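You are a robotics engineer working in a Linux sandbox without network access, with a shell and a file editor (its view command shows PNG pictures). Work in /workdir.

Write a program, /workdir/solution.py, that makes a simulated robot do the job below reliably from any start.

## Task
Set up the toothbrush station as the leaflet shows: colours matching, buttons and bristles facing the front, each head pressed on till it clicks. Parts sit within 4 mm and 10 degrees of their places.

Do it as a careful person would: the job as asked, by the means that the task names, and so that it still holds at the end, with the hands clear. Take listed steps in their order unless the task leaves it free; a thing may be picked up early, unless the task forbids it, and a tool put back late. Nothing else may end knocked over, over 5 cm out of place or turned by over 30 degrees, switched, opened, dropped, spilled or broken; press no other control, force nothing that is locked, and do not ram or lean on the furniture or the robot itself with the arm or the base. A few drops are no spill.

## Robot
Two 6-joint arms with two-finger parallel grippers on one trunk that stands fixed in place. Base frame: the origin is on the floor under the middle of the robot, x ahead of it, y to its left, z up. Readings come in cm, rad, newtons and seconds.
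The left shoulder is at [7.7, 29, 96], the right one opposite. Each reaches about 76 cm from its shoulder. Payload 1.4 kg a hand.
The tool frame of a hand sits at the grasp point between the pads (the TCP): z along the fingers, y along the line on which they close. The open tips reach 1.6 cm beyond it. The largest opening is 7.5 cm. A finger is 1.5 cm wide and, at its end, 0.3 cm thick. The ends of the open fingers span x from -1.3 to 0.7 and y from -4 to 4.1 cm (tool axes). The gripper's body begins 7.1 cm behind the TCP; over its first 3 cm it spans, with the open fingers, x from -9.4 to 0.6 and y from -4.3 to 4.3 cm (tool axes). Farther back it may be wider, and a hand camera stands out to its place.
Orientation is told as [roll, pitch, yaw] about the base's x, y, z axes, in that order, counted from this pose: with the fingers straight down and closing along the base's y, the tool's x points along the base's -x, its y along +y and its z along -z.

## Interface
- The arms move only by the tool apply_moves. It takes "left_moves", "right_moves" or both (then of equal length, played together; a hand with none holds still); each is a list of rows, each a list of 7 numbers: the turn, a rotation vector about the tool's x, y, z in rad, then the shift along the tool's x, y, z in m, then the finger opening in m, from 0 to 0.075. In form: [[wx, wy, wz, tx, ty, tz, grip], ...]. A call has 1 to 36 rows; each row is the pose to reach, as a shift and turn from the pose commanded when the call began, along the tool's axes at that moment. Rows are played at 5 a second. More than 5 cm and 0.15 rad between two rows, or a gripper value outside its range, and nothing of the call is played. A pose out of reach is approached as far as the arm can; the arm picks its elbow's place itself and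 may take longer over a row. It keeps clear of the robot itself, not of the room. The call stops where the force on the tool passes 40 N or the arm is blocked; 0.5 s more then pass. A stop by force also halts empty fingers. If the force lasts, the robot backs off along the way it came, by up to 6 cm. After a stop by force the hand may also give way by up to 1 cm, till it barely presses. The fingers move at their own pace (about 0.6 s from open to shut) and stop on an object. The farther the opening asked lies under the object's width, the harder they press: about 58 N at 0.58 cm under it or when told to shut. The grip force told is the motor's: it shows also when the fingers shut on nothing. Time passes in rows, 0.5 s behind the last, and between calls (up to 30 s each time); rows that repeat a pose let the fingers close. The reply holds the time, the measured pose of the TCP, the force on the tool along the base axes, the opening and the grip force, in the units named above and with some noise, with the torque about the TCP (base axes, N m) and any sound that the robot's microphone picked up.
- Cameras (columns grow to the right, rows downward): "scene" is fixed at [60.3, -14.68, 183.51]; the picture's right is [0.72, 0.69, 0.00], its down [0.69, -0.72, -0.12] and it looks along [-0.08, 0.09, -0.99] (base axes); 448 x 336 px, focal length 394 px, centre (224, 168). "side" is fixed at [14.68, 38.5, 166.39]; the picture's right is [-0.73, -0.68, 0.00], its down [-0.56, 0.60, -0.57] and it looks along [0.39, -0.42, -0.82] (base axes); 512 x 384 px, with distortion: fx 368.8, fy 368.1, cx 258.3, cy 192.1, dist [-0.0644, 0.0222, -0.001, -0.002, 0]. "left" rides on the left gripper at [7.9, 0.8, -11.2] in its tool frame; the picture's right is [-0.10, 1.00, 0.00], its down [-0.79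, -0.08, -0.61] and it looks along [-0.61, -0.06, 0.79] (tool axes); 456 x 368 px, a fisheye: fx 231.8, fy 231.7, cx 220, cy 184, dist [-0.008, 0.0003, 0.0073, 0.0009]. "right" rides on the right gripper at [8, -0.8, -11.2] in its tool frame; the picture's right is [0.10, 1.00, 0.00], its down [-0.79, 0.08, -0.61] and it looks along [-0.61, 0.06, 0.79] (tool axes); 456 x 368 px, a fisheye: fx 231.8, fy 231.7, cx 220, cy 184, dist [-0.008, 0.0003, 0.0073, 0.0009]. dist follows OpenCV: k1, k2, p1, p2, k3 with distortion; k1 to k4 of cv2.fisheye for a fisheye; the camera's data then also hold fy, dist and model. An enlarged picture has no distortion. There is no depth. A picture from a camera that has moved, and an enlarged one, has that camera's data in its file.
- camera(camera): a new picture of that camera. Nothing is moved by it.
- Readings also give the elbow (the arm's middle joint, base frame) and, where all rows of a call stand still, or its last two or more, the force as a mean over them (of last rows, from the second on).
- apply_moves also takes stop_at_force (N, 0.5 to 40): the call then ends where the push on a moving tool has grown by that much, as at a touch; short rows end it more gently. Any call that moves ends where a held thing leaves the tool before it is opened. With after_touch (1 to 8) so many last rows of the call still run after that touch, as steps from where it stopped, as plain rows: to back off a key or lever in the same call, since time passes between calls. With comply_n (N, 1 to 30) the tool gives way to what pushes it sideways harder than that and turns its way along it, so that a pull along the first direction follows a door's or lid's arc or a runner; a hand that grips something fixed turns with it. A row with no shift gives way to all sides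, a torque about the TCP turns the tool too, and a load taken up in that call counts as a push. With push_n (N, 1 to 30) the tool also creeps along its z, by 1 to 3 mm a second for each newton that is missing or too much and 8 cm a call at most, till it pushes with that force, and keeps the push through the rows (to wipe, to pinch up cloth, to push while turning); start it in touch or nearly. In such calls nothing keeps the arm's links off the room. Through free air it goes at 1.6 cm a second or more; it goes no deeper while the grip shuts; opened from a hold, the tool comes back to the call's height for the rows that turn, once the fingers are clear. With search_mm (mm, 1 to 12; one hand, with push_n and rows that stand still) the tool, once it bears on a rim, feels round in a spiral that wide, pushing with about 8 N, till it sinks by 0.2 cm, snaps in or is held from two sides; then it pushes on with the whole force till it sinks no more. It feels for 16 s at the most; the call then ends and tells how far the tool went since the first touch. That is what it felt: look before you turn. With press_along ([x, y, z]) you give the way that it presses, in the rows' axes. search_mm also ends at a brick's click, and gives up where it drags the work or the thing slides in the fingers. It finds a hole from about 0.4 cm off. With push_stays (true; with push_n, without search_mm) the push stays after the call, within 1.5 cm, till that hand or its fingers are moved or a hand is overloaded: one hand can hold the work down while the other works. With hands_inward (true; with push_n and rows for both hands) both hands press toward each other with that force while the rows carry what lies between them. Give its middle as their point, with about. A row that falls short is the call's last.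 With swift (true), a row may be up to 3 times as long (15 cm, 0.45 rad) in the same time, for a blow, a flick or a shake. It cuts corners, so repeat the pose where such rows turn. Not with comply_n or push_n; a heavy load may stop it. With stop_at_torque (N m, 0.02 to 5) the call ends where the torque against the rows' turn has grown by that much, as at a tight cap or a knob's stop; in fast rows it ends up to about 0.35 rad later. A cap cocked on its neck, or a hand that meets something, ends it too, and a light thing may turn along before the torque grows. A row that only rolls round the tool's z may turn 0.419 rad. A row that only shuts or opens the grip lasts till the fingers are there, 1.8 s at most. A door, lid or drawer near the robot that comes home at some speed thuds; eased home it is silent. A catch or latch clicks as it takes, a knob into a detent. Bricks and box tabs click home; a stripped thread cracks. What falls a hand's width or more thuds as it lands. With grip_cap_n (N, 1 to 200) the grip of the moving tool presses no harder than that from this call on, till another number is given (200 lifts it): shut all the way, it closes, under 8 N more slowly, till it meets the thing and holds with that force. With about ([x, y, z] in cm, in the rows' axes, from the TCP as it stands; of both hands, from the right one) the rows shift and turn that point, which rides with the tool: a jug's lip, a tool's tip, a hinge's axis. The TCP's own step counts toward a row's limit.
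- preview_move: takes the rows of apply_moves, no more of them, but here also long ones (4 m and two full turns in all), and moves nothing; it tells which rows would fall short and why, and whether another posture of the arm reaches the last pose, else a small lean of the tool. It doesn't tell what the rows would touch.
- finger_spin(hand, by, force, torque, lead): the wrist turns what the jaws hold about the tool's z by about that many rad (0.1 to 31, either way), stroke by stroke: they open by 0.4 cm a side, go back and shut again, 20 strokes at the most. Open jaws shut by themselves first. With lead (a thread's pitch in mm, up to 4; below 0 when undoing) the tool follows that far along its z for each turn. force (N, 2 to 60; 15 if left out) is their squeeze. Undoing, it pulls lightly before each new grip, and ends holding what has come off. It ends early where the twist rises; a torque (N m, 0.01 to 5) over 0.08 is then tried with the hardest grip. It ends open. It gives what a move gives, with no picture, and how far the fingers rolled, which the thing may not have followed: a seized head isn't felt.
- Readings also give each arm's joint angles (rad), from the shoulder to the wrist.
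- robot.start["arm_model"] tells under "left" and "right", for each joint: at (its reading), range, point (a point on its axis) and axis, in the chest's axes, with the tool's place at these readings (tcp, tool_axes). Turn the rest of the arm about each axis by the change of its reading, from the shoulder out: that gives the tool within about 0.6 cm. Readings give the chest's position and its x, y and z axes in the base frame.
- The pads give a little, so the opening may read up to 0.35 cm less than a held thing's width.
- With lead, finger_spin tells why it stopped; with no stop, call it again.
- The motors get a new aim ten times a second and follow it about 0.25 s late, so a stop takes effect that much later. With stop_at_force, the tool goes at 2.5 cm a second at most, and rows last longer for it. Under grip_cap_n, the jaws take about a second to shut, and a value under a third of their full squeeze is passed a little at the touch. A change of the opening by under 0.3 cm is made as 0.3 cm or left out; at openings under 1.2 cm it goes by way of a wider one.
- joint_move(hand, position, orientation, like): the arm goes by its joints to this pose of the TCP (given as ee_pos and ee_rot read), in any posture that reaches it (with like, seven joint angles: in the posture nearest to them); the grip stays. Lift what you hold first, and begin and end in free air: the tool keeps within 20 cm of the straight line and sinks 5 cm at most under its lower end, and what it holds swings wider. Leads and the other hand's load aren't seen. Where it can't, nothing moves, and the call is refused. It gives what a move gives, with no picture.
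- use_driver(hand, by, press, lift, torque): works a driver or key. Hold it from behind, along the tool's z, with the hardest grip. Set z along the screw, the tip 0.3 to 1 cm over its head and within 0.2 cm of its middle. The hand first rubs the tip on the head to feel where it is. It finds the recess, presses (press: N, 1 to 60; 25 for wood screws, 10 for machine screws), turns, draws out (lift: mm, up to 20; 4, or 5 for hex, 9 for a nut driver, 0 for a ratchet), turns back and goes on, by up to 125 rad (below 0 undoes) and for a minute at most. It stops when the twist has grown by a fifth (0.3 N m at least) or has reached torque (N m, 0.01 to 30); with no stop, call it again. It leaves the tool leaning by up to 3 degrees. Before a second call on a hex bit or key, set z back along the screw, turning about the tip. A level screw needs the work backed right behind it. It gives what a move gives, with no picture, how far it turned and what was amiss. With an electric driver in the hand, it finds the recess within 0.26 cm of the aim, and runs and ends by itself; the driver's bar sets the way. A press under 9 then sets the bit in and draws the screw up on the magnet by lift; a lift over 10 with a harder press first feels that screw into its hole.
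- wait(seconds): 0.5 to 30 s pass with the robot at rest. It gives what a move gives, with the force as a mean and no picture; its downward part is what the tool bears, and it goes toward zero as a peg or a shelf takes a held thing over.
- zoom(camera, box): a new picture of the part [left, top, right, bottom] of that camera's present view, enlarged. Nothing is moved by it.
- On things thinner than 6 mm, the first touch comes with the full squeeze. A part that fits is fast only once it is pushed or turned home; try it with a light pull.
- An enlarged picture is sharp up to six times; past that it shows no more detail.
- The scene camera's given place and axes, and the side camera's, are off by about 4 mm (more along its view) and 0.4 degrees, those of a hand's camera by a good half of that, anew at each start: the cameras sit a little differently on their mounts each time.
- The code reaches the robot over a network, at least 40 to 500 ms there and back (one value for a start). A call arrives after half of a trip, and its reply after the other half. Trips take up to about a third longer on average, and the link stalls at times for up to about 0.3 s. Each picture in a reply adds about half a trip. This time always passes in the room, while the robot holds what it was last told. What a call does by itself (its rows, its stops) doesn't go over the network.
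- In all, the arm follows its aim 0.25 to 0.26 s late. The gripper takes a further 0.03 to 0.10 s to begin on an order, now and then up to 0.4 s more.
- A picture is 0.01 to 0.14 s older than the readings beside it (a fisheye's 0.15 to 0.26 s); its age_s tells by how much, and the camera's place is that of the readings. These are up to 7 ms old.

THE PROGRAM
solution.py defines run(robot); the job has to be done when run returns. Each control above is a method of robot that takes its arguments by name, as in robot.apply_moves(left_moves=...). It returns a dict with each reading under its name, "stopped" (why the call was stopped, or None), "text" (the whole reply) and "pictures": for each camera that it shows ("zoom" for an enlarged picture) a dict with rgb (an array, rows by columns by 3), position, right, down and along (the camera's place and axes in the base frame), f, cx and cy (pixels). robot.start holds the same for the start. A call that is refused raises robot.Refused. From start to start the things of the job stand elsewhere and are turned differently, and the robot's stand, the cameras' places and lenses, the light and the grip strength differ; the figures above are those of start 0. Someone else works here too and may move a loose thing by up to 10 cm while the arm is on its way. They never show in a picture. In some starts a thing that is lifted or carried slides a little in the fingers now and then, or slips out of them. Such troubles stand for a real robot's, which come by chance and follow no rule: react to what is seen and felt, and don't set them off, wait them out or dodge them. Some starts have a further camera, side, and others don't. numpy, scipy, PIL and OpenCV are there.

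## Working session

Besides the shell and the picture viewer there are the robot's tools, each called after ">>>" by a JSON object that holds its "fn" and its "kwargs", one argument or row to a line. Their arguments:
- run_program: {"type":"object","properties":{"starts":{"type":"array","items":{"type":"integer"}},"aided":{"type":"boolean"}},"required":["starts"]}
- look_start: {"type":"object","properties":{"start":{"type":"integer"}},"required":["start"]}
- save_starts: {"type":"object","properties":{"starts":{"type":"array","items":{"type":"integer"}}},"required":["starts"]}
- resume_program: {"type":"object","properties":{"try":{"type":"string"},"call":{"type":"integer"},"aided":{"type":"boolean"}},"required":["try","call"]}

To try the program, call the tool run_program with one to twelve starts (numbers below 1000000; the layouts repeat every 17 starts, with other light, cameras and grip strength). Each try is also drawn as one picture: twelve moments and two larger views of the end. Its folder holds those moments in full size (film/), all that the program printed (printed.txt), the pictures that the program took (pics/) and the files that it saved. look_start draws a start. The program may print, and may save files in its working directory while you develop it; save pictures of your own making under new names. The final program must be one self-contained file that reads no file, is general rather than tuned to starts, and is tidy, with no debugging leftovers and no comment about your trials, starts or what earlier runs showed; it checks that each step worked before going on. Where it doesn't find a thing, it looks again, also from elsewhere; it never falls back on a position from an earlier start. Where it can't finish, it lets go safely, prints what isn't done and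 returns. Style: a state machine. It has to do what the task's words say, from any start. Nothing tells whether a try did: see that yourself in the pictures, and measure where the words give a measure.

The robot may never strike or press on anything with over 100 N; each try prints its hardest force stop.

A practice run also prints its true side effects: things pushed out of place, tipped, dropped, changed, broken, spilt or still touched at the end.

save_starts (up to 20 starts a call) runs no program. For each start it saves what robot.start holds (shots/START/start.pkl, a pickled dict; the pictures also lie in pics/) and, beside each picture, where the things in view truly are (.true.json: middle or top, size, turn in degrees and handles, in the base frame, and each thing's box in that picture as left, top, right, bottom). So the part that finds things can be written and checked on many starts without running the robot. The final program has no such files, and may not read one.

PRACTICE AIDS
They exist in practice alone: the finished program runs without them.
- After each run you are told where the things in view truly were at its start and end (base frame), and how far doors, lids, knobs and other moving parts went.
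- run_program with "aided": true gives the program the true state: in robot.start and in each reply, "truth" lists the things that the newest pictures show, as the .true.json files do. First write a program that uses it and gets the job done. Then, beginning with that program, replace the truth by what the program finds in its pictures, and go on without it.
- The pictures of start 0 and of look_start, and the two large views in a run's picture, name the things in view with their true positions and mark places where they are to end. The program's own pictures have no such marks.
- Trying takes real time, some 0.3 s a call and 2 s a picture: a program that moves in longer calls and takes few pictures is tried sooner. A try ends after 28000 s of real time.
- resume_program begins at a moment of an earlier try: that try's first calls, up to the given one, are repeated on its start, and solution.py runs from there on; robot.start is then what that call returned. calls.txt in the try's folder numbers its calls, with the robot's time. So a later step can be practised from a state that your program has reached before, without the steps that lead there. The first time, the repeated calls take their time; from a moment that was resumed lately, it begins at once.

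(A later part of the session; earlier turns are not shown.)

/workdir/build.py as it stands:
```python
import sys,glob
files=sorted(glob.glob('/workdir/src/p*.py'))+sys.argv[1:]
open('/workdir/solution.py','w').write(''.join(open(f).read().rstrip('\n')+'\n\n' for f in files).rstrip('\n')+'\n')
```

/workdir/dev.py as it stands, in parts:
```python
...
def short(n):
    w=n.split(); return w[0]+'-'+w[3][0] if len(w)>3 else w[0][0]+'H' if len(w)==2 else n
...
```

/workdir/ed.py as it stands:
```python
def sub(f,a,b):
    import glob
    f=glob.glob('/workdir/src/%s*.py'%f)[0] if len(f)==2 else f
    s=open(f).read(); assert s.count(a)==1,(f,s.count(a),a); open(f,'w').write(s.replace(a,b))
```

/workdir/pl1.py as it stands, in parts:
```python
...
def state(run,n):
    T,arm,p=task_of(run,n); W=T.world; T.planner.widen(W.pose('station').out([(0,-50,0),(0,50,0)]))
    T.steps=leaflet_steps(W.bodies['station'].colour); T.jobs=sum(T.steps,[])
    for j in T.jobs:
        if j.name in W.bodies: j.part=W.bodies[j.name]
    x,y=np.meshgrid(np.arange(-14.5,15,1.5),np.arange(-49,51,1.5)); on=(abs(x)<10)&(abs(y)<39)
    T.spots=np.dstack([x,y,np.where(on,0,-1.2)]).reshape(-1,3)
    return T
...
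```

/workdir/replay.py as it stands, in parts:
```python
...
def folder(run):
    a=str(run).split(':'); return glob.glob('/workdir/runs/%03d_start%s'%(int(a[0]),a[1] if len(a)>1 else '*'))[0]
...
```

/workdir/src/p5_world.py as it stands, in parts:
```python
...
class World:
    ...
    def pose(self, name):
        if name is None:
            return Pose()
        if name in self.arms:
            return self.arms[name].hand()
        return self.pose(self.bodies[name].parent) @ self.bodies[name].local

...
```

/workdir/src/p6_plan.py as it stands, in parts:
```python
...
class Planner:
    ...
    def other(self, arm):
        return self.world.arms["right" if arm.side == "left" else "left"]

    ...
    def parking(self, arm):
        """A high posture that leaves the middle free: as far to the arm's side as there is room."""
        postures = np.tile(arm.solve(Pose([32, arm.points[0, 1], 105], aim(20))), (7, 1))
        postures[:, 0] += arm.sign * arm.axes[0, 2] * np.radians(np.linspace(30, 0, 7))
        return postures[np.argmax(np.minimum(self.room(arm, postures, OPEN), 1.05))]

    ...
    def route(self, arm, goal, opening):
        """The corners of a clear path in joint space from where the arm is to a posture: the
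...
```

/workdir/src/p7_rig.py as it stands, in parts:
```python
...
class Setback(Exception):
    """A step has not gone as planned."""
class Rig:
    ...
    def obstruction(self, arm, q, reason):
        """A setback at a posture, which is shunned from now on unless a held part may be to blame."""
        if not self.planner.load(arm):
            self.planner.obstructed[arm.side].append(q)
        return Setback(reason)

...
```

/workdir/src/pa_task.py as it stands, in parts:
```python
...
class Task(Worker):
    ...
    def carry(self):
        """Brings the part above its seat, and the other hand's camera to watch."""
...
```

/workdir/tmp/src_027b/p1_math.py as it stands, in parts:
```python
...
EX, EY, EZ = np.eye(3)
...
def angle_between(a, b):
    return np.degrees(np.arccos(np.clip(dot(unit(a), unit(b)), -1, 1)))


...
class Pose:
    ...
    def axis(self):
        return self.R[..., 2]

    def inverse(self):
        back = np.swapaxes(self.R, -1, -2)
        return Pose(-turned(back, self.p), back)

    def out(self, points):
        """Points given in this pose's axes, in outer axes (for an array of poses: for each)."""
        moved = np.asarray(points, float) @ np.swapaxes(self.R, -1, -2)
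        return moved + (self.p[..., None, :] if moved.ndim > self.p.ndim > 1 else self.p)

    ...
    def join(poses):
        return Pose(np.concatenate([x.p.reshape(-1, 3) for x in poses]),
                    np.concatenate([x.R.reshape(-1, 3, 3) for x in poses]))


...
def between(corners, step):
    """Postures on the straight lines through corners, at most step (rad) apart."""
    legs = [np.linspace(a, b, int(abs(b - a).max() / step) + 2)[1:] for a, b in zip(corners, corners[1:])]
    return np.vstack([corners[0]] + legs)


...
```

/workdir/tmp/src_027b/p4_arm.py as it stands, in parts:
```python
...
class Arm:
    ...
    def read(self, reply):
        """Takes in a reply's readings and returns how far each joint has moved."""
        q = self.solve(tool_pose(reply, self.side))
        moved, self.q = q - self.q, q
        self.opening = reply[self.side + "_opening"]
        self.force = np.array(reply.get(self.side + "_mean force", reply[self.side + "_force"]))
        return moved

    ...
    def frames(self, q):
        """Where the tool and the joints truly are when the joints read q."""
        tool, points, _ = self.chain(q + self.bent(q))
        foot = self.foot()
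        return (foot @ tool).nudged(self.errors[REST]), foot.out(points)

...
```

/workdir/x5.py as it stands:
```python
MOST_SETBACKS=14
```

```bash
cd /workdir && python3 - <<'E'
from ed import sub
sub('p9','''            raise Setback("the fingers did not shut on the %s" % body.name)''','''            raise self.obstruction(arm, arm.q, "the fingers did not shut on the %s" % body.name)''')
E
cat > pl7.py <<'E'
# paths of carried parts, in the board's axes
from pl1 import *
def carries(run):
    L=open(folder(run)+'/log.txt').read()
    for m in re.finditer(r'== CARRY #\d+ (\S+)',L):
        n=max(int(x) for x in re.findall(r'^v(\d+)',L[:m.start()],re.M)); T=state(run,n); j=[j for j in T.jobs if short(j.name)==m.group(1)][0]
        if j.part.parent not in T.arms: continue
        arm=T.arms[j.part.parent]; T.job,T.arm=j,arm; j.part.lead=99; y=T.world.pose('station').p[1]; T.planner.sides=[y-57,y+57]
        o=T.planner.other(arm); o.q=T.planner.parking(o); got=[]
        T.travel=lambda a,q,g=None: got.append(T.planner.route(a,q,a.opening)); T.watch=lambda *a: False
        T.carry()
        if not got or got[0] is None: continue
        path=between(np.vstack([arm.q,got[0]]),0.02); P=T.world.pose('board').inverse()@(arm.frames(path)[0]@j.part.local); M=P.out(j.part.middle)
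        k=np.linspace(0,len(M)-1,7).astype(int)
        print(run,short(j.name),arm.side[0],len(got[0]),'minx %.0f maxz %.0f |'%(M[:,0].min(),M[:,2].max()),' '.join('(%.0f %.0f %.0f t%.0f)'%(*M[i],angle_between(P.axis[i],EZ)) for i in k))
for r in sys.argv[1:]: carries(r)
E
python3 pl7.py 27:51 27:59 27:62 27:58 27:56
```

```text
27:51 pH l 6 minx -12 maxz 16 | (-12 18 4 t83) (-10 16 8 t69) (-7 13 10 t51) (-5 10 12 t35) (-3 8 14 t20) (-1 6 15 t8) (-0 5 13 t0)
27:51 tH l 6 minx -11 maxz 16 | (-10 18 4 t82) (-9 17 8 t69) (-6 15 10 t51) (-4 14 12 t33) (-2 12 14 t19) (-1 11 15 t7) (-0 10 13 t0)
27:51 yH l 8 minx -5 maxz 21 | (-0 34 5 t90) (-5 33 13 t88) (-5 26 15 t68) (-5 16 17 t42) (-5 7 19 t20) (-4 2 20 t5) (-0 0 13 t0)
27:51 ring-t l 6 minx -8 maxz 22 | (-6 -18 4 t0) (-7 -15 9 t1) (-6 -9 12 t1) (-5 -3 15 t1) (-4 3 18 t0) (-3 7 20 t2) (-0 10 19 t0)
27:51 ring-y r 2 minx -0 maxz 22 | (-0 -18 4 t0) (2 -15 7 t1) (3 -11 11 t1) (3 -7 14 t1) (2 -3 18 t1) (-0 -0 22 t0) (-0 0 19 t0)
27:51 ring-p r 2 minx -0 maxz 22 | (6 -19 4 t0) (7 -13 7 t1) (6 -8 11 t2) (5 -3 14 t2) (3 1 18 t1) (-0 5 22 t0) (-0 5 19 t0)
27:51 head-t r 3 minx -6 maxz 25 | (-6 -25 7 t1) (-2 -22 12 t2) (3 -15 15 t3) (5 -7 18 t3) (4 1 21 t2) (1 8 24 t1) (-0 10 22 t0)
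27:51 head-p r 2 minx -0 maxz 25 | (0 -25 7 t1) (3 -19 9 t1) (5 -14 12 t2) (5 -7 16 t2) (4 -2 20 t1) (1 3 24 t0) (-0 5 22 t0)
27:51 head-y r 2 minx -2 maxz 25 | (6 -25 7 t1) (7 -20 10 t2) (6 -15 13 t2) (5 -10 17 t2) (2 -5 20 t2) (-1 -1 24 t1) (-0 0 22 t0)
27:51 timer r 3 minx -0 maxz 12 | (12 -32 6 t4) (12 -30 9 t3) (10 -23 9 t2) (8 -17 10 t2) (4 -11 10 t2) (1 -6 11 t1) (-0 -5 9 t0)
27:51 beaker r 2 minx -4 maxz 12 | (-4 -31 7 t1) (-4 -28 7 t10) (-3 -24 8 t15) (-2 -21 9 t17) (-1 -17 10 t14) (-1 -13 11 t7) (-0 -10 9 t0)
27:59 pH l 6 minx -11 maxz 16 | (-11 18 4 t82) (-9 16 8 t70) (-7 13 10 t53) (-5 11 12 t36) (-3 8 14 t21) (-1 6 15 t9) (-0 5 13 t0)
27:59 tH l 6 minx -11 maxz 16 | (-11 18 4 t82) (-9 16 8 t69) (-7 15 10 t52) (-5 13 12 t37) (-3 12 13 t22) (-1 11 14 t9) (-0 10 13 t0)
27:59 yH r 6 minx -11 maxz 16 | (-11 -16 4 t83) (-10 -13 8 t71) (-7 -10 10 t53) (-5 -7 12 t35) (-3 -4 14 t21) (-1 -1 15 t8) (-0 0 13 t0)
27:59 ring-t r 6 minx -8 maxz 22 | (-6 -19 5 t2) (-7 -16 9 t2) (-5 -7 13 t2) (-4 -1 16 t1) (-3 4 19 t1) (-2 8 21 t0) (-0 10 19 t0)
27:59 ring-y r 2 minx -3 maxz 22 | (-3 -18 3 t0) (-1 -14 6 t1) (1 -10 9 t2) (1 -7 13 t2) (1 -4 17 t1) (0 -1 21 t0) (-0 0 19 t0)
27:59 ring-p r 3 minx -0 maxz 22 | (6 -18 4 t0) (6 -18 7 t0) (6 -12 11 t1) (5 -5 15 t1) (2 1 19 t1) (-0 5 22 t0) (-0 5 19 t0)
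27:59 head-t r 7 minx -8 maxz 25 | (-6 -25 7 t1) (-7 -21 12 t1) (-6 -14 15 t1) (-4 -4 19 t0) (-3 4 22 t0) (-2 8 24 t0) (-0 10 22 t0)
27:59 head-p r 2 minx -0 maxz 25 | (-0 -25 7 t1) (3 -20 9 t1) (5 -14 13 t1) (5 -7 16 t1) (4 -2 20 t1) (1 4 24 t0) (-0 5 22 t0)
27:59 head-y r 2 minx -2 maxz 25 | (6 -25 7 t1) (6 -20 10 t2) (6 -15 13 t2) (4 -10 17 t2) (2 -5 20 t2) (-1 -2 24 t1) (-0 0 22 t0)
27:59 head-y r 3 minx -10 maxz 25 | (-8 -4 7 t1) (-10 -3 11 t1) (-7 -2 13 t2) (-6 -1 17 t2) (-4 -0 20 t1) (-3 0 23 t1) (-0 0 22 t0)
27:59 timer r 3 minx -14 maxz 12 | (-13 -28 6 t1) (-13 -24 9 t7) (-12 -20 8 t19) (-10 -16 8 t25) (-7 -12 9 t22) (-4 -9 10 t12) (-0 -5 9 t0)
27:59 beaker r 8 minx -0 maxz 12 | (8 -33 7 t1) (7 -30 10 t2) (5 -26 11 t1) (3 -21 11 t1) (2 -16 11 t1) (1 -12 11 t1) (-0 -10 9 t0)
27:62 pH r 6 minx -12 maxz 16 | (-12 -16 4 t83) (-10 -12 8 t69) (-7 -7 10 t50) (-5 -3 12 t34) (-3 0 14 t20) (-1 3 15 t9) (-0 5 13 t0)
27:62 tH l 6 minx -11 maxz 16 | (-11 18 4 t82) (-9 16 9 t68) (-6 15 11 t49) (-4 13 12 t34) (-3 12 14 t19) (-1 11 15 t7) (-0 10 13 t0)
27:62 yH l 8 minx -14 maxz 18 | (-11 17 4 t82) (-13 16 10 t73) (-10 11 12 t51) (-7 7 14 t32) (-5 4 16 t16) (-3 1 17 t3) (-0 0 13 t0)
27:62 ring-t l 6 minx -8 maxz 22 | (-6 -18 4 t1) (-7 -16 8 t1) (-6 -10 11 t0) (-5 -4 15 t0) (-4 2 18 t0) (-2 8 21 t0) (-0 10 19 t0)
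27:62 ring-y l 2 minx -0 maxz 22 | (-0 -18 4 t0) (1 -15 8 t3) (1 -11 11 t5) (1 -7 14 t5) (1 -4 18 t4) (0 -1 21 t1) (-0 0 19 t0)
27:62 ring-p l 2 minx -0 maxz 22 | (6 -18 4 t1) (6 -14 7 t4) (6 -8 11 t6) (5 -4 14 t6) (3 0 18 t4) (1 4 21 t2) (-0 5 19 t0)
27:62 head-t l 7 minx -8 maxz 25 | (-6 -25 7 t2) (-7 -22 11 t2) (-7 -18 13 t1) (-5 -10 16 t1) (-4 -2 20 t1) (-3 6 23 t0) (-0 10 22 t0)
27:62 head-p l 2 minx -0 maxz 25 | (0 -25 7 t1) (2 -19 11 t1) (4 -13 15 t1) (4 -7 19 t1) (2 -1 22 t1) (0 4 25 t0) (-0 5 22 t0)
27:62 head-y l 2 minx -0 maxz 25 | (6 -25 7 t1) (7 -21 11 t2) (7 -16 15 t2) (6 -11 19 t2) (4 -6 22 t1) (1 -1 25 t0) (-0 -0 22 t0)
27:62 timer l 3 minx -14 maxz 12 | (-14 -22 3 t90) (-13 -19 6 t88) (-10 -14 7 t78) (-8 -10 8 t62) (-5 -8 10 t42) (-2 -6 11 t19) (-0 -5 9 t0)
27:62 beaker l 7 minx -2 maxz 12 | (-2 -31 7 t1) (-1 -28 10 t1) (-1 -23 11 t1) (-1 -19 11 t1) (-1 -15 11 t1) (-0 -12 11 t1) (-0 -10 9 t0)
27:58 pH l 6 minx -0 maxz 16 | (-0 21 5 t90) (0 19 9 t77) (1 16 11 t60) (1 13 12 t41) (0 10 14 t24) (0 7 15 t10) (-0 5 13 t0)
27:58 tH l 6 minx -0 maxz 16 | (-0 27 5 t90) (1 25 9 t77) (1 22 11 t59) (1 18 12 t41) (0 15 14 t22) (1 12 15 t9) (-0 10 13 t0)
27:58 yH l 8 minx -5 maxz 21 | (-0 34 5 t90) (-5 32 13 t86) (-5 24 15 t64) (-5 14 17 t37) (-4 6 19 t16) (-5 1 20 t2) (-0 0 13 t0)
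27:58 ring-t r 6 minx -8 maxz 22 | (-6 -19 5 t15) (-7 -15 9 t14) (-5 -7 13 t9) (-4 -1 17 t6) (-3 4 19 t3) (-2 8 21 t1) (-0 10 19 t0)
27:58 ring-y r 2 minx -0 maxz 22 | (-0 -19 4 t1) (2 -15 7 t0) (3 -11 11 t0) (3 -7 14 t0) (2 -4 18 t0) (0 -1 21 t0) (-0 0 19 t0)
27:58 ring-p r 2 minx -0 maxz 22 | (6 -18 5 t0) (7 -13 8 t0) (7 -8 11 t0) (5 -3 15 t0) (3 1 18 t0) (0 5 22 t0) (-0 5 19 t0)
27:58 head-t r 3 minx -6 maxz 25 | (-6 -25 7 t1) (-3 -22 12 t2) (2 -15 15 t3) (4 -7 18 t3) (4 0 21 t2) (1 8 24 t1) (-0 10 22 t0)
27:58 head-p r 2 minx -0 maxz 25 | (-0 -25 7 t1) (3 -20 10 t1) (5 -13 13 t1) (5 -7 17 t1) (4 -1 21 t1) (1 4 25 t0) (-0 5 22 t0)
27:58 head-y r 2 minx -0 maxz 25 | (6 -25 7 t1) (7 -20 10 t2) (7 -14 14 t2) (5 -8 19 t2) (3 -3 22 t1) (-0 0 25 t0) (-0 0 22 t0)
27:58 timer r 2 minx -13 maxz 12 | (-13 -31 6 t5) (-12 -27 6 t15) (-10 -23 6 t28) (-7 -19 8 t32) (-4 -15 9 t26) (-2 -10 11 t13) (-0 -5 9 t0)
27:58 beaker r 8 minx -2 maxz 12 | (-2 -29 6 t89) (-2 -26 9 t81) (-2 -23 10 t64) (-1 -19 10 t47) (-1 -15 11 t28) (-1 -12 11 t11) (-0 -10 9 t0)
27:56 pH l 6 minx -0 maxz 16 | (-0 21 5 t90) (0 19 9 t77) (1 16 11 t58) (1 12 12 t40) (0 9 14 t22) (0 6 15 t8) (-0 5 13 t0)
27:56 tH l 6 minx -0 maxz 16 | (-0 27 5 t90) (0 25 9 t78) (1 22 11 t59) (1 18 12 t40) (0 15 14 t22) (0 12 15 t7) (-0 10 13 t0)
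27:56 yH l 8 minx -5 maxz 21 | (-0 34 5 t90) (-5 32 14 t85) (-4 23 16 t61) (-4 13 18 t36) (-4 5 19 t14) (-4 -0 19 t0) (-0 -0 13 t0)
27:56 ring-t l 6 minx -8 maxz 22 | (-6 -18 4 t0) (-7 -16 9 t1) (-7 -11 11 t0) (-5 -5 14 t0) (-4 2 18 t0) (-2 8 21 t0) (-0 10 19 t0)
27:56 ring-y l 3 minx -0 maxz 22 | (0 -18 4 t0) (0 -18 8 t0) (1 -14 12 t0) (2 -9 16 t0) (1 -5 19 t0) (-0 -1 22 t0) (-0 -0 19 t0)
27:56 ring-p l 3 minx -0 maxz 22 | (6 -18 4 t0) (6 -17 9 t1) (6 -11 13 t2) (5 -6 16 t2) (3 -1 19 t2) (1 3 21 t1) (-0 5 19 t0)
27:56 head-t l 2 minx -6 maxz 25 | (-6 -25 7 t1) (-2 -19 12 t1) (1 -12 16 t2) (2 -5 20 t2) (2 2 23 t1) (0 9 25 t0) (-0 10 22 t0)
27:56 head-p l 2 minx -0 maxz 25 | (-0 -25 7 t1) (2 -20 11 t1) (4 -15 16 t1) (4 -8 20 t1) (3 -3 23 t0) (1 3 25 t0) (-0 5 22 t0)
27:56 head-y r 2 minx -0 maxz 25 | (6 -25 7 t1) (8 -19 10 t3) (9 -13 13 t4) (7 -8 17 t3) (5 -4 21 t2) (1 -0 25 t0) (-0 -0 22 t0)
27:56 timer l 3 minx -16 maxz 12 | (-14 -33 6 t6) (-14 -29 8 t15) (-11 -24 7 t23) (-9 -19 8 t25) (-6 -13 8 t20) (-4 -8 10 t9) (-0 -5 9 t0)
27:56 beaker r 1 minx -6 maxz 9 | (-6 -33 8 t0) (-4 -30 8 t2) (-2 -26 9 t3) (-1 -23 9 t4) (-0 -19 9 t3) (0 -14 9 t2) (-0 -10 9 t0)
```

```bash
cd /workdir && python3 build.py dev.py x5.py && python3 -c "import solution" 2>&1 | tail -3; rm -f log.txt; cat sm.py
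```

```text
# sm.py run : one-line summaries of all starts of a run
import sys,glob,re
for d in sorted(glob.glob('/workdir/runs/%03d_start*'%int(sys.argv[1])),key=lambda d:int(d.split('start')[1])):
    L=open(d+'/log.txt').read(); n=int(d.split('start')[1]); out=[]
    for l in L.split('\n'):
        if l.startswith('   plan'): w=l.split(); out.append('%s/%s%s'%(w[1],w[2][0],'' if w[6]=='None' else '*'))
        elif 'SETBACK' in l: out.append('!['+('drop' if 'left the tool' in l else l[13:60])+']')
        elif 'Error' in l: out.append(l)
    print(n,'(L%d)'%(n%17),' '.join(out),'| searches',L.count('== SEARCH'),'aligns',L.count('== ALIGN'),'|',L.strip().split('\n')[-1][:40])
```

>>> {"fn": "run_program", "kwargs": {
  "starts": [67,68,69,70,71,72,73,74,75,76,77,78],
  "aided": true
}}

```text
start 67: the program ran to its end; ended at 1200 s after 739 calls; force stops 0; side effects: none; picture: runs/028_start67/film.png
truly, at the start (base frame, cm): toothbrush handle middle [48.0, 26.4, 77.0], turned -90.0 degrees; name ring middle [42.0, -19.5, 76.5], turned -90.0 degrees; toothbrush handle middle [48.0, 20.2, 77.0], turned -90.0 degrees; name ring middle [54.0, -19.5, 76.5], turned -90.0 degrees; toothbrush handle middle [48.0, 32.6, 77.0], turned -90.0 degrees; name ring middle [48.0, -19.5, 76.5], turned -90.0 degrees; sand timer middle [56.4, -30.2, 79.5], turned 16.0 degrees; rinsing beaker middle [34.9, -30.0, 78.4], turned 74.0 degrees; brush head middle [53.8, -26.0, 78.9], turned -80.0 degrees; brush head middle [47.8, -26.0, 78.9], turned -98.0 degrees; brush head middle [41.8, -26.0, 78.9], turned -86.0 degrees; toothbrush station middle [47.0, -1.0, 76.7], turned -90.0 degrees; toothbrush board middle [48.0, -1.0, 75.4], turned -90.0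 degrees
truly, at the end (base frame, cm): toothbrush handle middle [47.7, 9.6, 84.3], turned -89.0 degrees; name ring middle [47.7, 9.5, 90.1], turned -20.0 degrees; toothbrush handle middle [47.7, 4.3, 84.3], turned -84.0 degrees; name ring middle [47.7, 4.3, 90.1], turned -49.0 degrees; toothbrush handle middle [47.6, -1.0, 84.3], turned -89.0 degrees; name ring middle [47.6, -1.0, 90.1], turned -66.0 degrees; sand timer middle [47.7, -5.5, 80.5], turned 149.0 degrees; rinsing beaker middle [47.5, -11.0, 80.6], turned 70.0 degrees; brush head middle [47.4, -1.0, 94.2], turned -90.0 degrees; brush head middle [47.5, 4.3, 94.2], turned -96.0 degrees; brush head middle [47.5, 9.6, 94.2], turned -91.0 degrees; bathroom door middle [0.0, 66.9, 99.9], turned to 0.0 degrees (shut 0.0, open 100.0)
truly, parts that move: bathroom door turns from 0 (shut) to 100 (open) degrees: 0 at the start, 0 to 0 on the way, 0 at the end
The station is set up.

start 68: the program ran to its end; ended at 2218 s after 1141 calls; force stops 0; side effects: none; picture: runs/028_start68/film.png
truly, at the start (base frame, cm): toothbrush handle middle [53.0, 26.4, 77.0], turned -90.0 degrees; name ring middle [47.0, -19.5, 76.5], turned -90.0 degrees; toothbrush handle middle [53.0, 20.2, 77.0], turned -90.0 degrees; name ring middle [59.0, -19.5, 76.5], turned -90.0 degrees; toothbrush handle middle [53.0, 32.6, 77.0], turned -90.0 degrees; name ring middle [53.0, -19.5, 76.5], turned -90.0 degrees; sand timer middle [64.8, -32.9, 78.3], turned -176.0 degrees; rinsing beaker middle [49.3, -31.9, 79.6], turned -19.0 degrees; brush head middle [58.8, -26.0, 78.9], turned -80.0 degrees; brush head middle [52.8, -26.0, 78.9], turned -98.0 degrees; brush head middle [46.8, -26.0,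 78.9], turned -86.0 degrees; toothbrush station middle [52.0, -1.0, 76.7], turned -90.0 degrees; toothbrush board middle [53.0, -1.0, 75.4], turned -90.0 degrees
truly, at the end (base frame, cm): toothbrush handle middle [52.6, 9.5, 84.3], turned -89.0 degrees; name ring middle [52.7, 9.5, 90.1], turned -59.0 degrees; toothbrush handle middle [52.6, 4.2, 84.3], turned -90.0 degrees; name ring middle [52.7, 4.3, 90.1], turned -42.0 degrees; toothbrush handle middle [39.4, 0.4, 76.8], turned -58.0 degrees; name ring middle [44.1, 3.5, 77.8], turned -51.0 degrees; sand timer middle [64.8, -32.9, 78.3], turned -176.0 degrees; rinsing beaker middle [49.3, -31.9, 79.6], turned -19.0 degrees; brush head middle [47.4, 5.7, 78.9], turned -50.0 degrees; brush head middle [52.4, 4.3, 94.2], turned -95.0 degrees; brush head middle [52.4, 9.5, 94.2], turned -91.0 degrees; bathroom door middle [5.0, 66.9, 99.9], turned to 0.0 degrees (shut 0.0, open 100.0)
truly, parts that move: bathroom door turns from 0 (shut) to 100 (open) degrees: 0 at the start, 0 to 0 on the way, 0 at the end
Setback: stopped in row 6 (left hand): the held thing left the tool; the commanded pose is now the measured one
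Setback: the right arm did not get where it was sent
Setback: the right arm did not get where it was sent
Not done: yellow handle, ring for the yellow handle, head for the yellow handle, timer, beaker

start 69: the program ran to its end; ended at 1031 s after 696 calls; force stops 0; side effects: none; picture: runs/028_start69/film.png
truly, at the start (base frame, cm): toothbrush handle middle [48.0, 36.4, 77.0], turned -90.0 degrees; name ring middle [42.0, -9.5, 76.5], turned -90.0 degrees; toothbrush handle middle [48.0, 30.2, 77.0], turned -90.0 degrees; name ring middle [54.0, -9.5, 76.5], turned -90.0 degrees; toothbrush handle middle [48.0, 42.6, 77.0], turned -90.0 degrees; name ring middle [48.0, -9.5, 76.5], turned -90.0 degrees; sand timer middle [35.4, -26.5, 78.3], turned 125.0 degrees; rinsing beaker middle [65.9, -30.4, 76.7], turned 87.0 degrees; brush head middle [53.8, -16.0, 78.9], turned -80.0 degrees; brush head middle [47.8, -16.0, 78.9], turned -98.0 degrees; brush head middle [41.8, -16.0, 78.9], turned -86.0 degrees; toothbrush station middle [47.0, 9.0, 76.7], turned -90.0 degrees; toothbrush board middle [48.0, 9.0, 75.4], turned -90.0 degrees
truly, at the end (base frame, cm): toothbrush handle middle [47.7, 19.5, 84.3], turned -90.0 degrees; name ring middle [47.7, 19.5, 90.1], turned -76.0 degrees; toothbrush handle middle [47.6, 14.4, 84.3], turned -90.0 degrees; name ring middle [47.7, 14.4, 90.1], turned -153.0 degrees; toothbrush handle middle [47.6, 9.0, 84.3], turned -91.0 degrees; name ring middle [47.6, 9.0, 90.1], turned -147.0 degrees; sand timer middle [47.6, 4.5, 80.5], turned -98.0 degrees; rinsing beaker middle [47.6, -1.1, 80.6], turned -172.0 degrees; brush head middle [47.4, 9.0, 94.2], turned -88.0 degrees; brush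 head middle [47.4, 14.4, 94.2], turned -88.0 degrees; brush head middle [47.5, 19.5, 94.2], turned -89.0 degrees
The station is set up.

start 70: the program ran to its end; ended at 1132 s after 751 calls; force stops 0; side effects: none; picture: runs/028_start70/film.png
truly, at the start (base frame, cm): toothbrush handle middle [48.0, 36.4, 77.0], turned -90.0 degrees; name ring middle [42.0, -9.5, 76.5], turned -90.0 degrees; toothbrush handle middle [48.0, 30.2, 77.0], turned -90.0 degrees; name ring middle [54.0, -9.5, 76.5], turned -90.0 degrees; toothbrush handle middle [48.0, 42.6, 77.0], turned -90.0 degrees; name ring middle [48.0, -9.5, 76.5], turned -90.0 degrees; sand timer middle [62.6, -9.9, 75.1], turned 91.0 degrees; rinsing beaker middle [46.9, -24.1, 79.6], turned 69.0 degrees; brush head middle [53.8, -16.0, 78.9], turned -80.0 degrees; brush head middle [47.8, -16.0, 78.9], turned -98.0 degrees; brush head middle [41.8, -16.0, 78.9], turned -86.0 degrees; bathroom door middle [0.0, 76.9, 99.9], turned to 0.0 degrees (shut 0.0, open 100.0)
truly, at the end (base frame, cm): toothbrush handle middle [47.7, 19.5, 84.3], turned -91.0 degrees; name ring middle [47.7, 19.4, 90.1], turned -78.0 degrees; toothbrush handle middle [47.6, 14.3, 84.3], turned -90.0 degrees; name ring middle [47.6, 14.3, 90.1], turned -156.0 degrees; toothbrush handle middle [47.7, 9.0, 84.3], turned -90.0 degrees; name ring middle [47.6, 9.0, 90.1], turned -57.0 degrees; sand timer middle [47.6, 4.4, 80.5], turned -149.0 degrees; rinsing beaker middle [47.6, -0.9, 80.6], turned 160.0 degrees; brush head middle [47.4, 9.1, 94.2], turned -93.0 degrees; brush head middle [47.4, 14.3, 94.2], turned -91.0 degrees; brush head middle [47.5, 19.5, 94.2], turned -94.0 degrees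; bathroom door middle [0.0, 76.9, 99.9], turned to 0.0 degrees (shut 0.0, open 100.0)
truly, parts that move: bathroom door turns from 0 (shut) to 100 (open) degrees: 0 at the start, 0 to 0 on the way, 0 at the end
Setback: there is no clear path for the right arm
Setback: the timer is not where it was
The station is set up.

start 71: the program ran to its end; ended at 971 s after 676 calls; force stops 0; side effects: none; picture: runs/028_start71/film.png
truly, at the start (base frame, cm): toothbrush handle middle [43.0, 41.4, 77.0], turned -90.0 degrees; name ring middle [37.0, -4.5, 76.5], turned -90.0 degrees; toothbrush handle middle [43.0, 35.2, 77.0], turned -90.0 degrees; name ring middle [49.0, -4.5, 76.5], turned -90.0 degrees; toothbrush handle middle [43.0, 47.6, 77.0], turned -90.0 degrees; name ring middle [43.0, -4.5, 76.5], turned -90.0 degrees; sand timer middle [45.8, -17.1, 79.5], turned 89.0 degrees; rinsing beaker middle [29.4, -19.1, 78.4], turned -91.0 degrees; brush head middle [48.8, -11.0, 78.9], turned -80.0 degrees; brush head middle [42.8, -11.0, 78.9], turned -98.0 degrees; brush head middle [36.8, -11.0, 78.9], turned -86.0 degrees; toothbrush station middle [42.0, 14.0, 76.7], turned -90.0 degrees; toothbrush board middle [43.0, 14.0, 75.4], turned -90.0 degrees; toothbrush leaflet middle [73.0, 17.8, 87.3], turned -89.0 degrees
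truly, at the end (base frame, cm): toothbrush handle middle [42.7, 24.5, 84.3], turned -91.0 degrees; name ring middle [42.7, 24.5, 90.1], turned -107.0 degrees; toothbrush handle middle [42.7, 19.3, 84.3], turned -92.0 degrees; name ring middle [42.7, 19.3, 90.1], turned -50.0 degrees; toothbrush handle middle [42.6, 14.1, 84.3], turned -87.0 degrees; name ring middle [42.6, 14.2, 90.1], turned -166.0 degrees; sand timer middle [42.6, 9.6, 80.5], turned -137.0 degrees; rinsing beaker middle [42.6, 4.1, 80.6], turned -39.0 degrees; brush head middle [42.4, 14.1, 94.2], turned -93.0 degrees; brush head middle [42.5, 19.3, 94.2], turned -88.0 degrees; brush head middle [42.5, 24.5, 94.2], turned -89.0 degrees; toothbrush station middle [42.0, 14.0, 76.7], turned -90.0 degrees; toothbrush board middle [43.0, 14.0, 75.4], turned -90.0 degrees
The station is set up.

start 72: the program ran to its end; ended at 1195 s after 761 calls; force stops 0; side effects: none; picture: runs/028_start72/film.png
truly, at the start (base frame, cm): toothbrush handle middle [53.0, 26.4, 77.0], turned -90.0 degrees; name ring middle [47.0, -19.5, 76.5], turned -90.0 degrees; toothbrush handle middle [53.0, 20.2, 77.0], turned -90.0 degrees; name ring middle [59.0, -19.5, 76.5], turned -90.0 degrees; toothbrush handle middle [53.0, 32.6, 77.0], turned -90.0 degrees; name ring middle [53.0, -19.5, 76.5], turned -90.0 degrees; sand timer middle [68.0, -27.9, 75.1], turned 89.0 degrees; rinsing beaker middle [38.8, -26.3, 78.4], turned 46.0 degrees; brush head middle [58.8, -26.0, 78.9], turned -80.0 degrees; brush head middle [52.8, -26.0, 78.9], turned -98.0 degrees; brush head middle [46.8, -26.0, 78.9], turned -86.0 degrees; toothbrush station middle [52.0, -1.0, 76.7], turned -90.0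 degrees; toothbrush board middle [53.0, -1.0, 75.4], turned -90.0 degrees
truly, at the end (base frame, cm): toothbrush handle middle [52.6, 9.4, 84.3], turned -90.0 degrees; name ring middle [52.6, 9.4, 90.1], turned -38.0 degrees; toothbrush handle middle [52.6, 4.2, 84.3], turned -91.0 degrees; name ring middle [52.5, 4.2, 90.1], turned -64.0 degrees; toothbrush handle middle [52.7, -0.9, 84.3], turned -89.0 degrees; name ring middle [52.7, -0.9, 90.1], turned 11.0 degrees; sand timer middle [52.7, -5.4, 80.5], turned 91.0 degrees; rinsing beaker middle [52.5, -11.0, 80.6], turned -164.0 degrees; brush head middle [52.4, -0.9, 94.2], turned -89.0 degrees; brush head middle [52.4, 4.2, 94.2], turned -88.0 degrees; brush head middle [52.4, 9.4, 94.2], turned -88.0 degrees; bathroom door middle [5.0, 66.9, 99.9], turned to 0.0 degrees (shut 0.0, open 100.0)
truly, parts that move: bathroom door turns from 0 (shut) to 100 (open) degrees: 0 at the start, 0 to 0 on the way, 0 at the end
Setback: the timer is not where it was
The station is set up.

start 73: the program ran to its end; ended at 977 s after 687 calls; force stops 0; side effects: none; picture: runs/028_start73/film.png
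truly, at the start (base frame, cm): toothbrush handle middle [43.0, 36.4, 77.0], turned -90.0 degrees; name ring middle [37.0, -9.5, 76.5], turned -90.0 degrees; toothbrush handle middle [43.0, 30.2, 77.0], turned -90.0 degrees; name ring middle [49.0, -9.5, 76.5], turned -90.0 degrees; toothbrush handle middle [43.0, 42.6, 77.0], turned -90.0 degrees; name ring middle [43.0, -9.5, 76.5], turned -90.0 degrees; sand timer middle [29.3, -24.0, 78.3], turned 11.0 degrees; rinsing beaker middle [36.8, -23.9, 79.6], turned 150.0 degrees; brush head middle [48.8, -16.0, 78.9], turned -80.0 degrees; brush head middle [42.8, -16.0, 78.9], turned -98.0 degrees; brush head middle [36.8, -16.0, 78.9], turned -86.0 degrees; toothbrush station middle [42.0, 9.0, 76.7], turned -90.0 degrees; toothbrush board middle [43.0, 9.0, 75.4], turned -90.0 degrees; toothbrush leaflet middle [69.9, 21.3, 87.3], turned -80.0 degrees
truly, at the end (base frame, cm): toothbrush handle middle [42.6, 19.5, 84.3], turned -91.0 degrees; name ring middle [42.7, 19.4, 90.1], turned -115.0 degrees; toothbrush handle middle [42.7, 14.3, 84.3], turned -90.0 degrees; name ring middle [42.7, 14.3, 90.1], turned -110.0 degrees; toothbrush handle middle [42.6, 9.1, 84.3], turned -90.0 degrees; name ring middle [42.7, 9.1, 90.1], turned -106.0 degrees; sand timer middle [42.7, 4.6, 80.5], turned 23.0 degrees; rinsing beaker middle [42.7, -1.0, 80.6], turned -154.0 degrees; brush head middle [42.4, 14.3, 94.2], turned -92.0 degrees; brush head middle [42.4, 9.1, 94.2], turned -89.0 degrees; brush head middle [42.4, 19.5, 94.2], turned -91.0 degrees; toothbrush station middle [42.0, 9.0, 76.7], turned -90.0 degrees
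The station is set up.

start 74: the program ran to its end; ended at 1216 s after 816 calls; force stops 0; side effects: none; picture: runs/028_start74/film.png
truly, at the start (base frame, cm): toothbrush handle middle [43.0, 36.4, 77.0], turned -90.0 degrees; name ring middle [37.0, -9.5, 76.5], turned -90.0 degrees; toothbrush handle middle [43.0, 30.2, 77.0], turned -90.0 degrees; name ring middle [49.0, -9.5, 76.5], turned -90.0 degrees; toothbrush handle middle [43.0, 42.6, 77.0], turned -90.0 degrees; name ring middle [43.0, -9.5, 76.5], turned -90.0 degrees; sand timer middle [41.5, -24.4, 79.5], turned -146.0 degrees; rinsing beaker middle [59.9, -13.0, 78.4], turned -173.0 degrees; brush head middle [48.8, -16.0, 78.9], turned -80.0 degrees; brush head middle [42.8, -16.0, 78.9], turned -98.0 degrees; brush head middle [36.8, -16.0, 78.9], turned -86.0 degrees; toothbrush station middle [42.0, 9.0, 76.7], turned -90.0 degrees; toothbrush board middle [43.0, 9.0, 75.4], turned -90.0 degrees
truly, at the end (base frame, cm): toothbrush handle middle [42.6, 19.5, 84.3], turned -91.0 degrees; name ring middle [42.7, 19.5, 90.1], turned -94.0 degrees; toothbrush handle middle [42.6, 14.2, 84.3], turned -90.0 degrees; name ring middle [42.6, 14.2, 90.1], turned -48.0 degrees; toothbrush handle middle [42.6, 9.0, 84.3], turned -91.0 degrees; name ring middle [42.6, 9.0, 90.1], turned 23.0 degrees; sand timer middle [42.6, 4.5, 80.5], turned 1.0 degrees; rinsing beaker middle [42.7, -1.0, 80.6], turned 96.0 degrees; brush head middle [42.4, 14.2, 94.2], turned -88.0 degrees; brush head middle [42.4, 9.0, 94.2], turned -92.0 degrees; brush head middle [42.4, 19.5, 94.2], turned -91.0 degrees
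Setback: the right arm did not get where it was sent
The station is set up.

start 75: the program ran to its end; ended at 1185 s after 795 calls; force stops 0; side effects: none; picture: runs/028_start75/film.png
truly, at the start (base frame, cm): toothbrush handle middle [48.0, 26.4, 77.0], turned -90.0 degrees; name ring middle [42.0, -19.5, 76.5], turned -90.0 degrees; toothbrush handle middle [48.0, 20.2, 77.0], turned -90.0 degrees; name ring middle [54.0, -19.5, 76.5], turned -90.0 degrees; toothbrush handle middle [48.0, 32.6, 77.0], turned -90.0 degrees; name ring middle [48.0, -19.5, 76.5], turned -90.0 degrees; sand timer middle [34.2, -31.4, 78.3], turned -40.0 degrees; rinsing beaker middle [66.8, -29.3, 76.7], turned -84.0 degrees; brush head middle [53.8, -26.0, 78.9], turned -80.0 degrees; brush head middle [47.8, -26.0, 78.9], turned -98.0 degrees; brush head middle [41.8, -26.0, 78.9], turned -86.0 degrees; toothbrush station middle [47.0, -1.0, 76.7], turned -90.0 degrees; toothbrush board middle [48.0, -1.0, 75.4], turned -90.0 degrees
truly, at the end (base frame, cm): toothbrush handle middle [47.7, 9.5, 84.3], turned -92.0 degrees; name ring middle [47.7, 9.5, 90.1], turned -75.0 degrees; toothbrush handle middle [47.7, 4.4, 84.3], turned -90.0 degrees; name ring middle [47.7, 4.4, 90.1], turned 14.0 degrees; toothbrush handle middle [47.7, -0.9, 84.3], turned -90.0 degrees; name ring middle [47.7, -0.9, 90.1], turned -73.0 degrees; sand timer middle [47.7, -5.4, 80.5], turned -179.0 degrees; rinsing beaker middle [47.7, -11.0, 80.6], turned -9.0 degrees; brush head middle [47.5, -0.9, 94.2], turned -90.0 degrees; brush head middle [47.5, 4.3, 94.2], turned -88.0 degrees; brush head middle [47.5, 9.5, 94.2], turned -86.0 degrees; bathroom door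 middle [0.0, 66.9, 99.9], turned to 0.0 degrees (shut 0.0, open 100.0)
truly, parts that move: bathroom door turns from 0 (shut) to 100 (open) degrees: 0 at the start, 0 to 0 on the way, 0 at the end
Setback: the timer is not where it was
Setback: stopped in row 12 (right hand): the held thing left the tool; the commanded pose is now the measured one
The station is set up.

start 76: the program ran to its end; ended at 1242 s after 718 calls; force stops 0; side effects: brush handle pink is still touched; brush head is still touched; picture: runs/028_start76/film.png
truly, at the start (base frame, cm): toothbrush handle middle [58.0, 26.4, 77.0], turned -90.0 degrees; name ring middle [52.0, -19.5, 76.5], turned -90.0 degrees; toothbrush handle middle [58.0, 20.2, 77.0], turned -90.0 degrees; name ring middle [64.0, -19.5, 76.5], turned -90.0 degrees; toothbrush handle middle [58.0, 32.6, 77.0], turned -90.0 degrees; name ring middle [58.0, -19.5, 76.5], turned -90.0 degrees; sand timer middle [44.5, -29.0, 78.3], turned 19.0 degrees; rinsing beaker middle [65.6, -34.2, 79.6], turned 5.0 degrees; brush head middle [63.8, -26.0, 78.9], turned -80.0 degrees; brush head middle [57.8, -26.0, 78.9], turned -98.0 degrees; brush head middle [51.8, -26.0, 78.9], turned -86.0 degrees; toothbrush station middle [57.0, -1.0, 76.7], turned -90.0 degrees; toothbrush board middle [58.0, -1.0, 75.4], turned -90.0 degrees
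truly, at the end (base frame, cm): toothbrush handle middle [67.4, 13.4, 84.3], turned -109.0 degrees; name ring middle [67.8, 13.4, 90.0], turned 171.0 degrees; toothbrush handle middle [66.2, 8.7, 84.3], turned -110.0 degrees; name ring middle [67.2, 8.8, 90.0], turned -70.0 degrees; toothbrush handle middle [63.9, 3.4, 84.4], turned -110.0 degrees; name ring middle [64.4, 3.3, 90.1], turned -27.0 degrees; sand timer middle [44.5, -29.0, 78.3], turned 19.0 degrees; rinsing beaker middle [65.6, -34.2, 79.6], turned 5.0 degrees; brush head middle [63.8, -26.0, 78.9], turned -80.0 degrees; brush head middle [63.4, 9.3, 84.1], turned -96.0 degrees; brush head middle [67.6, 9.0, 94.0], turned -108.0 degrees; toothbrush station middle [62.6, 3.7, 76.8], turned -110.0 degrees; toothbrush board middle [58.0, -1.0, 75.4], turned -90.0 degrees; toothbrush leaflet middle [83.5, -3.9, 87.3], turned -83.0 degrees; bathroom door middle [10.0, 66.9, 99.9], turned to 0.0 degrees (shut 0.0, open 100.0)
truly, parts that move: bathroom door turns from 0 (shut) to 100 (open) degrees: 0 at the start, 0 to 0 on the way, 0 at the end
Setback: stopped in row 7 (left hand): the held thing left the tool; the commanded pose is now the measured one
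Setback: the right arm did not get where it was sent
Setback: the right arm did not get where it was sent
Setback: the right arm did not get where it was sent
Setback: the right arm did not get where it was sent
Setback: the right arm did not get where it was sent
Setback: the right arm did not get where it was sent
Setback: the right arm did not get where it was sent
Setback: the right arm did not get where it was sent
Setback: the right arm did not get where it was sent
Setback: the right arm did not get where it was sent
Setback: the right arm did not get where it was sent
Setback: the right arm did not get where it was sent
Setback: the right arm did not get where it was sent
Setback: the right arm did not get where it was sent
Setback: the right arm did not get where it was sent
Setback: the right arm did not get where it was sent
Not done: head for the teal handle, head for the yellow handle, timer, beaker

start 77: the program ran to its end; ended at 1288 s after 962 calls; force stops 1, the hardest at 42 N; side effects: none; picture: runs/028_start77/film.png
truly, at the start (base frame, cm): toothbrush handle middle [48.0, 26.4, 77.0], turned -90.0 degrees; name ring middle [42.0, -19.5, 76.5], turned -90.0 degrees; toothbrush handle middle [48.0, 20.2, 77.0], turned -90.0 degrees; name ring middle [54.0, -19.5, 76.5], turned -90.0 degrees; toothbrush handle middle [48.0, 32.6, 77.0], turned -90.0 degrees; name ring middle [48.0, -19.5, 76.5], turned -90.0 degrees; sand timer middle [60.3, -21.7, 78.3], turned -4.0 degrees; rinsing beaker middle [38.6, -32.1, 79.6], turned 14.0 degrees; brush head middle [53.8, -26.0, 78.9], turned -80.0 degrees; brush head middle [47.8, -26.0, 78.9], turned -98.0 degrees; brush head middle [41.8, -26.0, 78.9], turned -86.0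 degrees; toothbrush station middle [47.0, -1.0, 76.7], turned -90.0 degrees; toothbrush board middle [48.0, -1.0, 75.4], turned -90.0 degrees
truly, at the end (base frame, cm): toothbrush handle middle [34.3, 1.1, 75.6], turned 24.0 degrees; name ring middle [36.9, -4.0, 75.7], turned 28.0 degrees; toothbrush handle middle [47.7, 4.3, 84.3], turned -89.0 degrees; name ring middle [47.8, 4.3, 90.1], turned -164.0 degrees; toothbrush handle middle [47.7, -0.9, 84.3], turned -90.0 degrees; name ring middle [47.7, -0.9, 90.1], turned -76.0 degrees; sand timer middle [60.3, -21.7, 78.3], turned -4.0 degrees; rinsing beaker middle [38.6, -32.1, 79.6], turned 14.0 degrees; brush head middle [53.8, -26.0, 78.9], turned -80.0 degrees; brush head middle [47.8, -26.0, 78.9], turned -98.0 degrees; brush head middle [38.6, -7.7, 76.0], turned -117.0 degrees; bathroom door middle [0.0, 66.9, 99.9], turned to 0.0 degrees (shut 0.0, open 100.0)
truly, parts that move: bathroom door turns from 0 (shut) to 100 (open) degrees: 0 at the start, 0 to 0 on the way, 0 at the end
Setback: stopped in row 2 (left hand): the arm was blocked; the commanded pose is now the measured one
Setback: stopped in row 2 (left hand): the arm was blocked; the commanded pose is now the measured one
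Setback: stopped in row 2 (left hand): the arm was blocked; the commanded pose is now the measured one
Setback: stopped in row 2 (left hand): the arm was blocked; the commanded pose is now the measured one
Setback: stopped in row 2 (left hand): the arm was blocked; the commanded pose is now the measured one
Setback: stopped in row 2 (left hand): the arm was blocked; the commanded pose is now the measured one
Setback: stopped in row 1 (left hand): the arm was blocked; the commanded pose is now the measured one
Setback: stopped in row 2 (left hand): the arm was blocked; the commanded pose is now the measured one
Setback: stopped in row 1 (left hand): the arm was blocked; the commanded pose is now the measured one
Setback: stopped in row 2 (left hand): the arm was blocked; the commanded pose is now the measured one
Setback: stopped in row 2 (left hand): the arm was blocked; the commanded pose is now the measured one
Setback: stopped in row 2 (left hand): the arm was blocked; the commanded pose is now the measured one
Setback: stopped in row 2 (left hand): the arm was blocked; the commanded pose is now the measured one
Setback: stopped in row 2 (left hand): the arm was blocked; the commanded pose is now the measured one
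Setback: stopped in row 2 (left hand): the force on the tool passed its limit at 42 N (the readings are from after the stop); the commanded pose is now the measured one
Setback: stopped in row 5 (left hand): the held thing left the tool; the commanded pose is now the measured one
Not done: head for the teal handle, head for the pink handle, head for the yellow handle, timer, beaker

start 78: the program ran to its end; ended at 1182 s after 700 calls; force stops 0; side effects: none; picture: runs/028_start78/film.png
truly, at the start (base frame, cm): toothbrush handle middle [48.0, 31.4, 77.0], turned -90.0 degrees; name ring middle [42.0, -14.5, 76.5], turned -90.0 degrees; toothbrush handle middle [48.0, 25.2, 77.0], turned -90.0 degrees; name ring middle [54.0, -14.5, 76.5], turned -90.0 degrees; toothbrush handle middle [48.0, 37.6, 77.0], turned -90.0 degrees; name ring middle [48.0, -14.5, 76.5], turned -90.0 degrees; sand timer middle [51.1, -26.0, 79.5], turned 61.0 degrees; rinsing beaker middle [33.7, -16.7, 78.4], turned 9.0 degrees; brush head middle [53.8, -21.0, 78.9], turned -80.0 degrees; brush head middle [47.8, -21.0, 78.9], turned -98.0 degrees; brush head middle [41.8, -21.0, 78.9], turned -86.0 degrees; toothbrush station middle [47.0, 4.0, 76.7], turned -90.0 degrees; toothbrush board middle [48.0, 4.0, 75.4], turned -90.0 degrees
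truly, at the end (base frame, cm): toothbrush handle middle [47.7, 14.5, 84.3], turned -91.0 degrees; name ring middle [47.6, 14.4, 90.1], turned -12.0 degrees; toothbrush handle middle [47.6, 9.2, 84.3], turned -91.0 degrees; name ring middle [47.6, 9.2, 90.1], turned -65.0 degrees; toothbrush handle middle [47.7, 4.1, 84.3], turned -91.0 degrees; name ring middle [47.6, 4.1, 90.1], turned -41.0 degrees; sand timer middle [47.6, -0.5, 80.5], turned -137.0 degrees; rinsing beaker middle [47.5, -6.0, 80.6], turned -31.0 degrees; brush head middle [47.5, 4.1, 94.2], turned -94.0 degrees; brush head middle [47.4, 9.2, 94.2], turned -85.0 degrees; brush head middle [47.5, 14.5, 94.2], turned -87.0 degrees; bathroom door middle [0.0, 71.9, 99.9], turned to 0.0 degrees (shut 0.0, open 100.0)
truly, parts that move: bathroom door turns from 0 (shut) to 100 (open) degrees: 0 at the start, 0 to 0 on the way, 0 at the end
Setback: stopped in row 8 (left hand): the held thing left the tool; the commanded pose is now the measured one
The station is set up.
```

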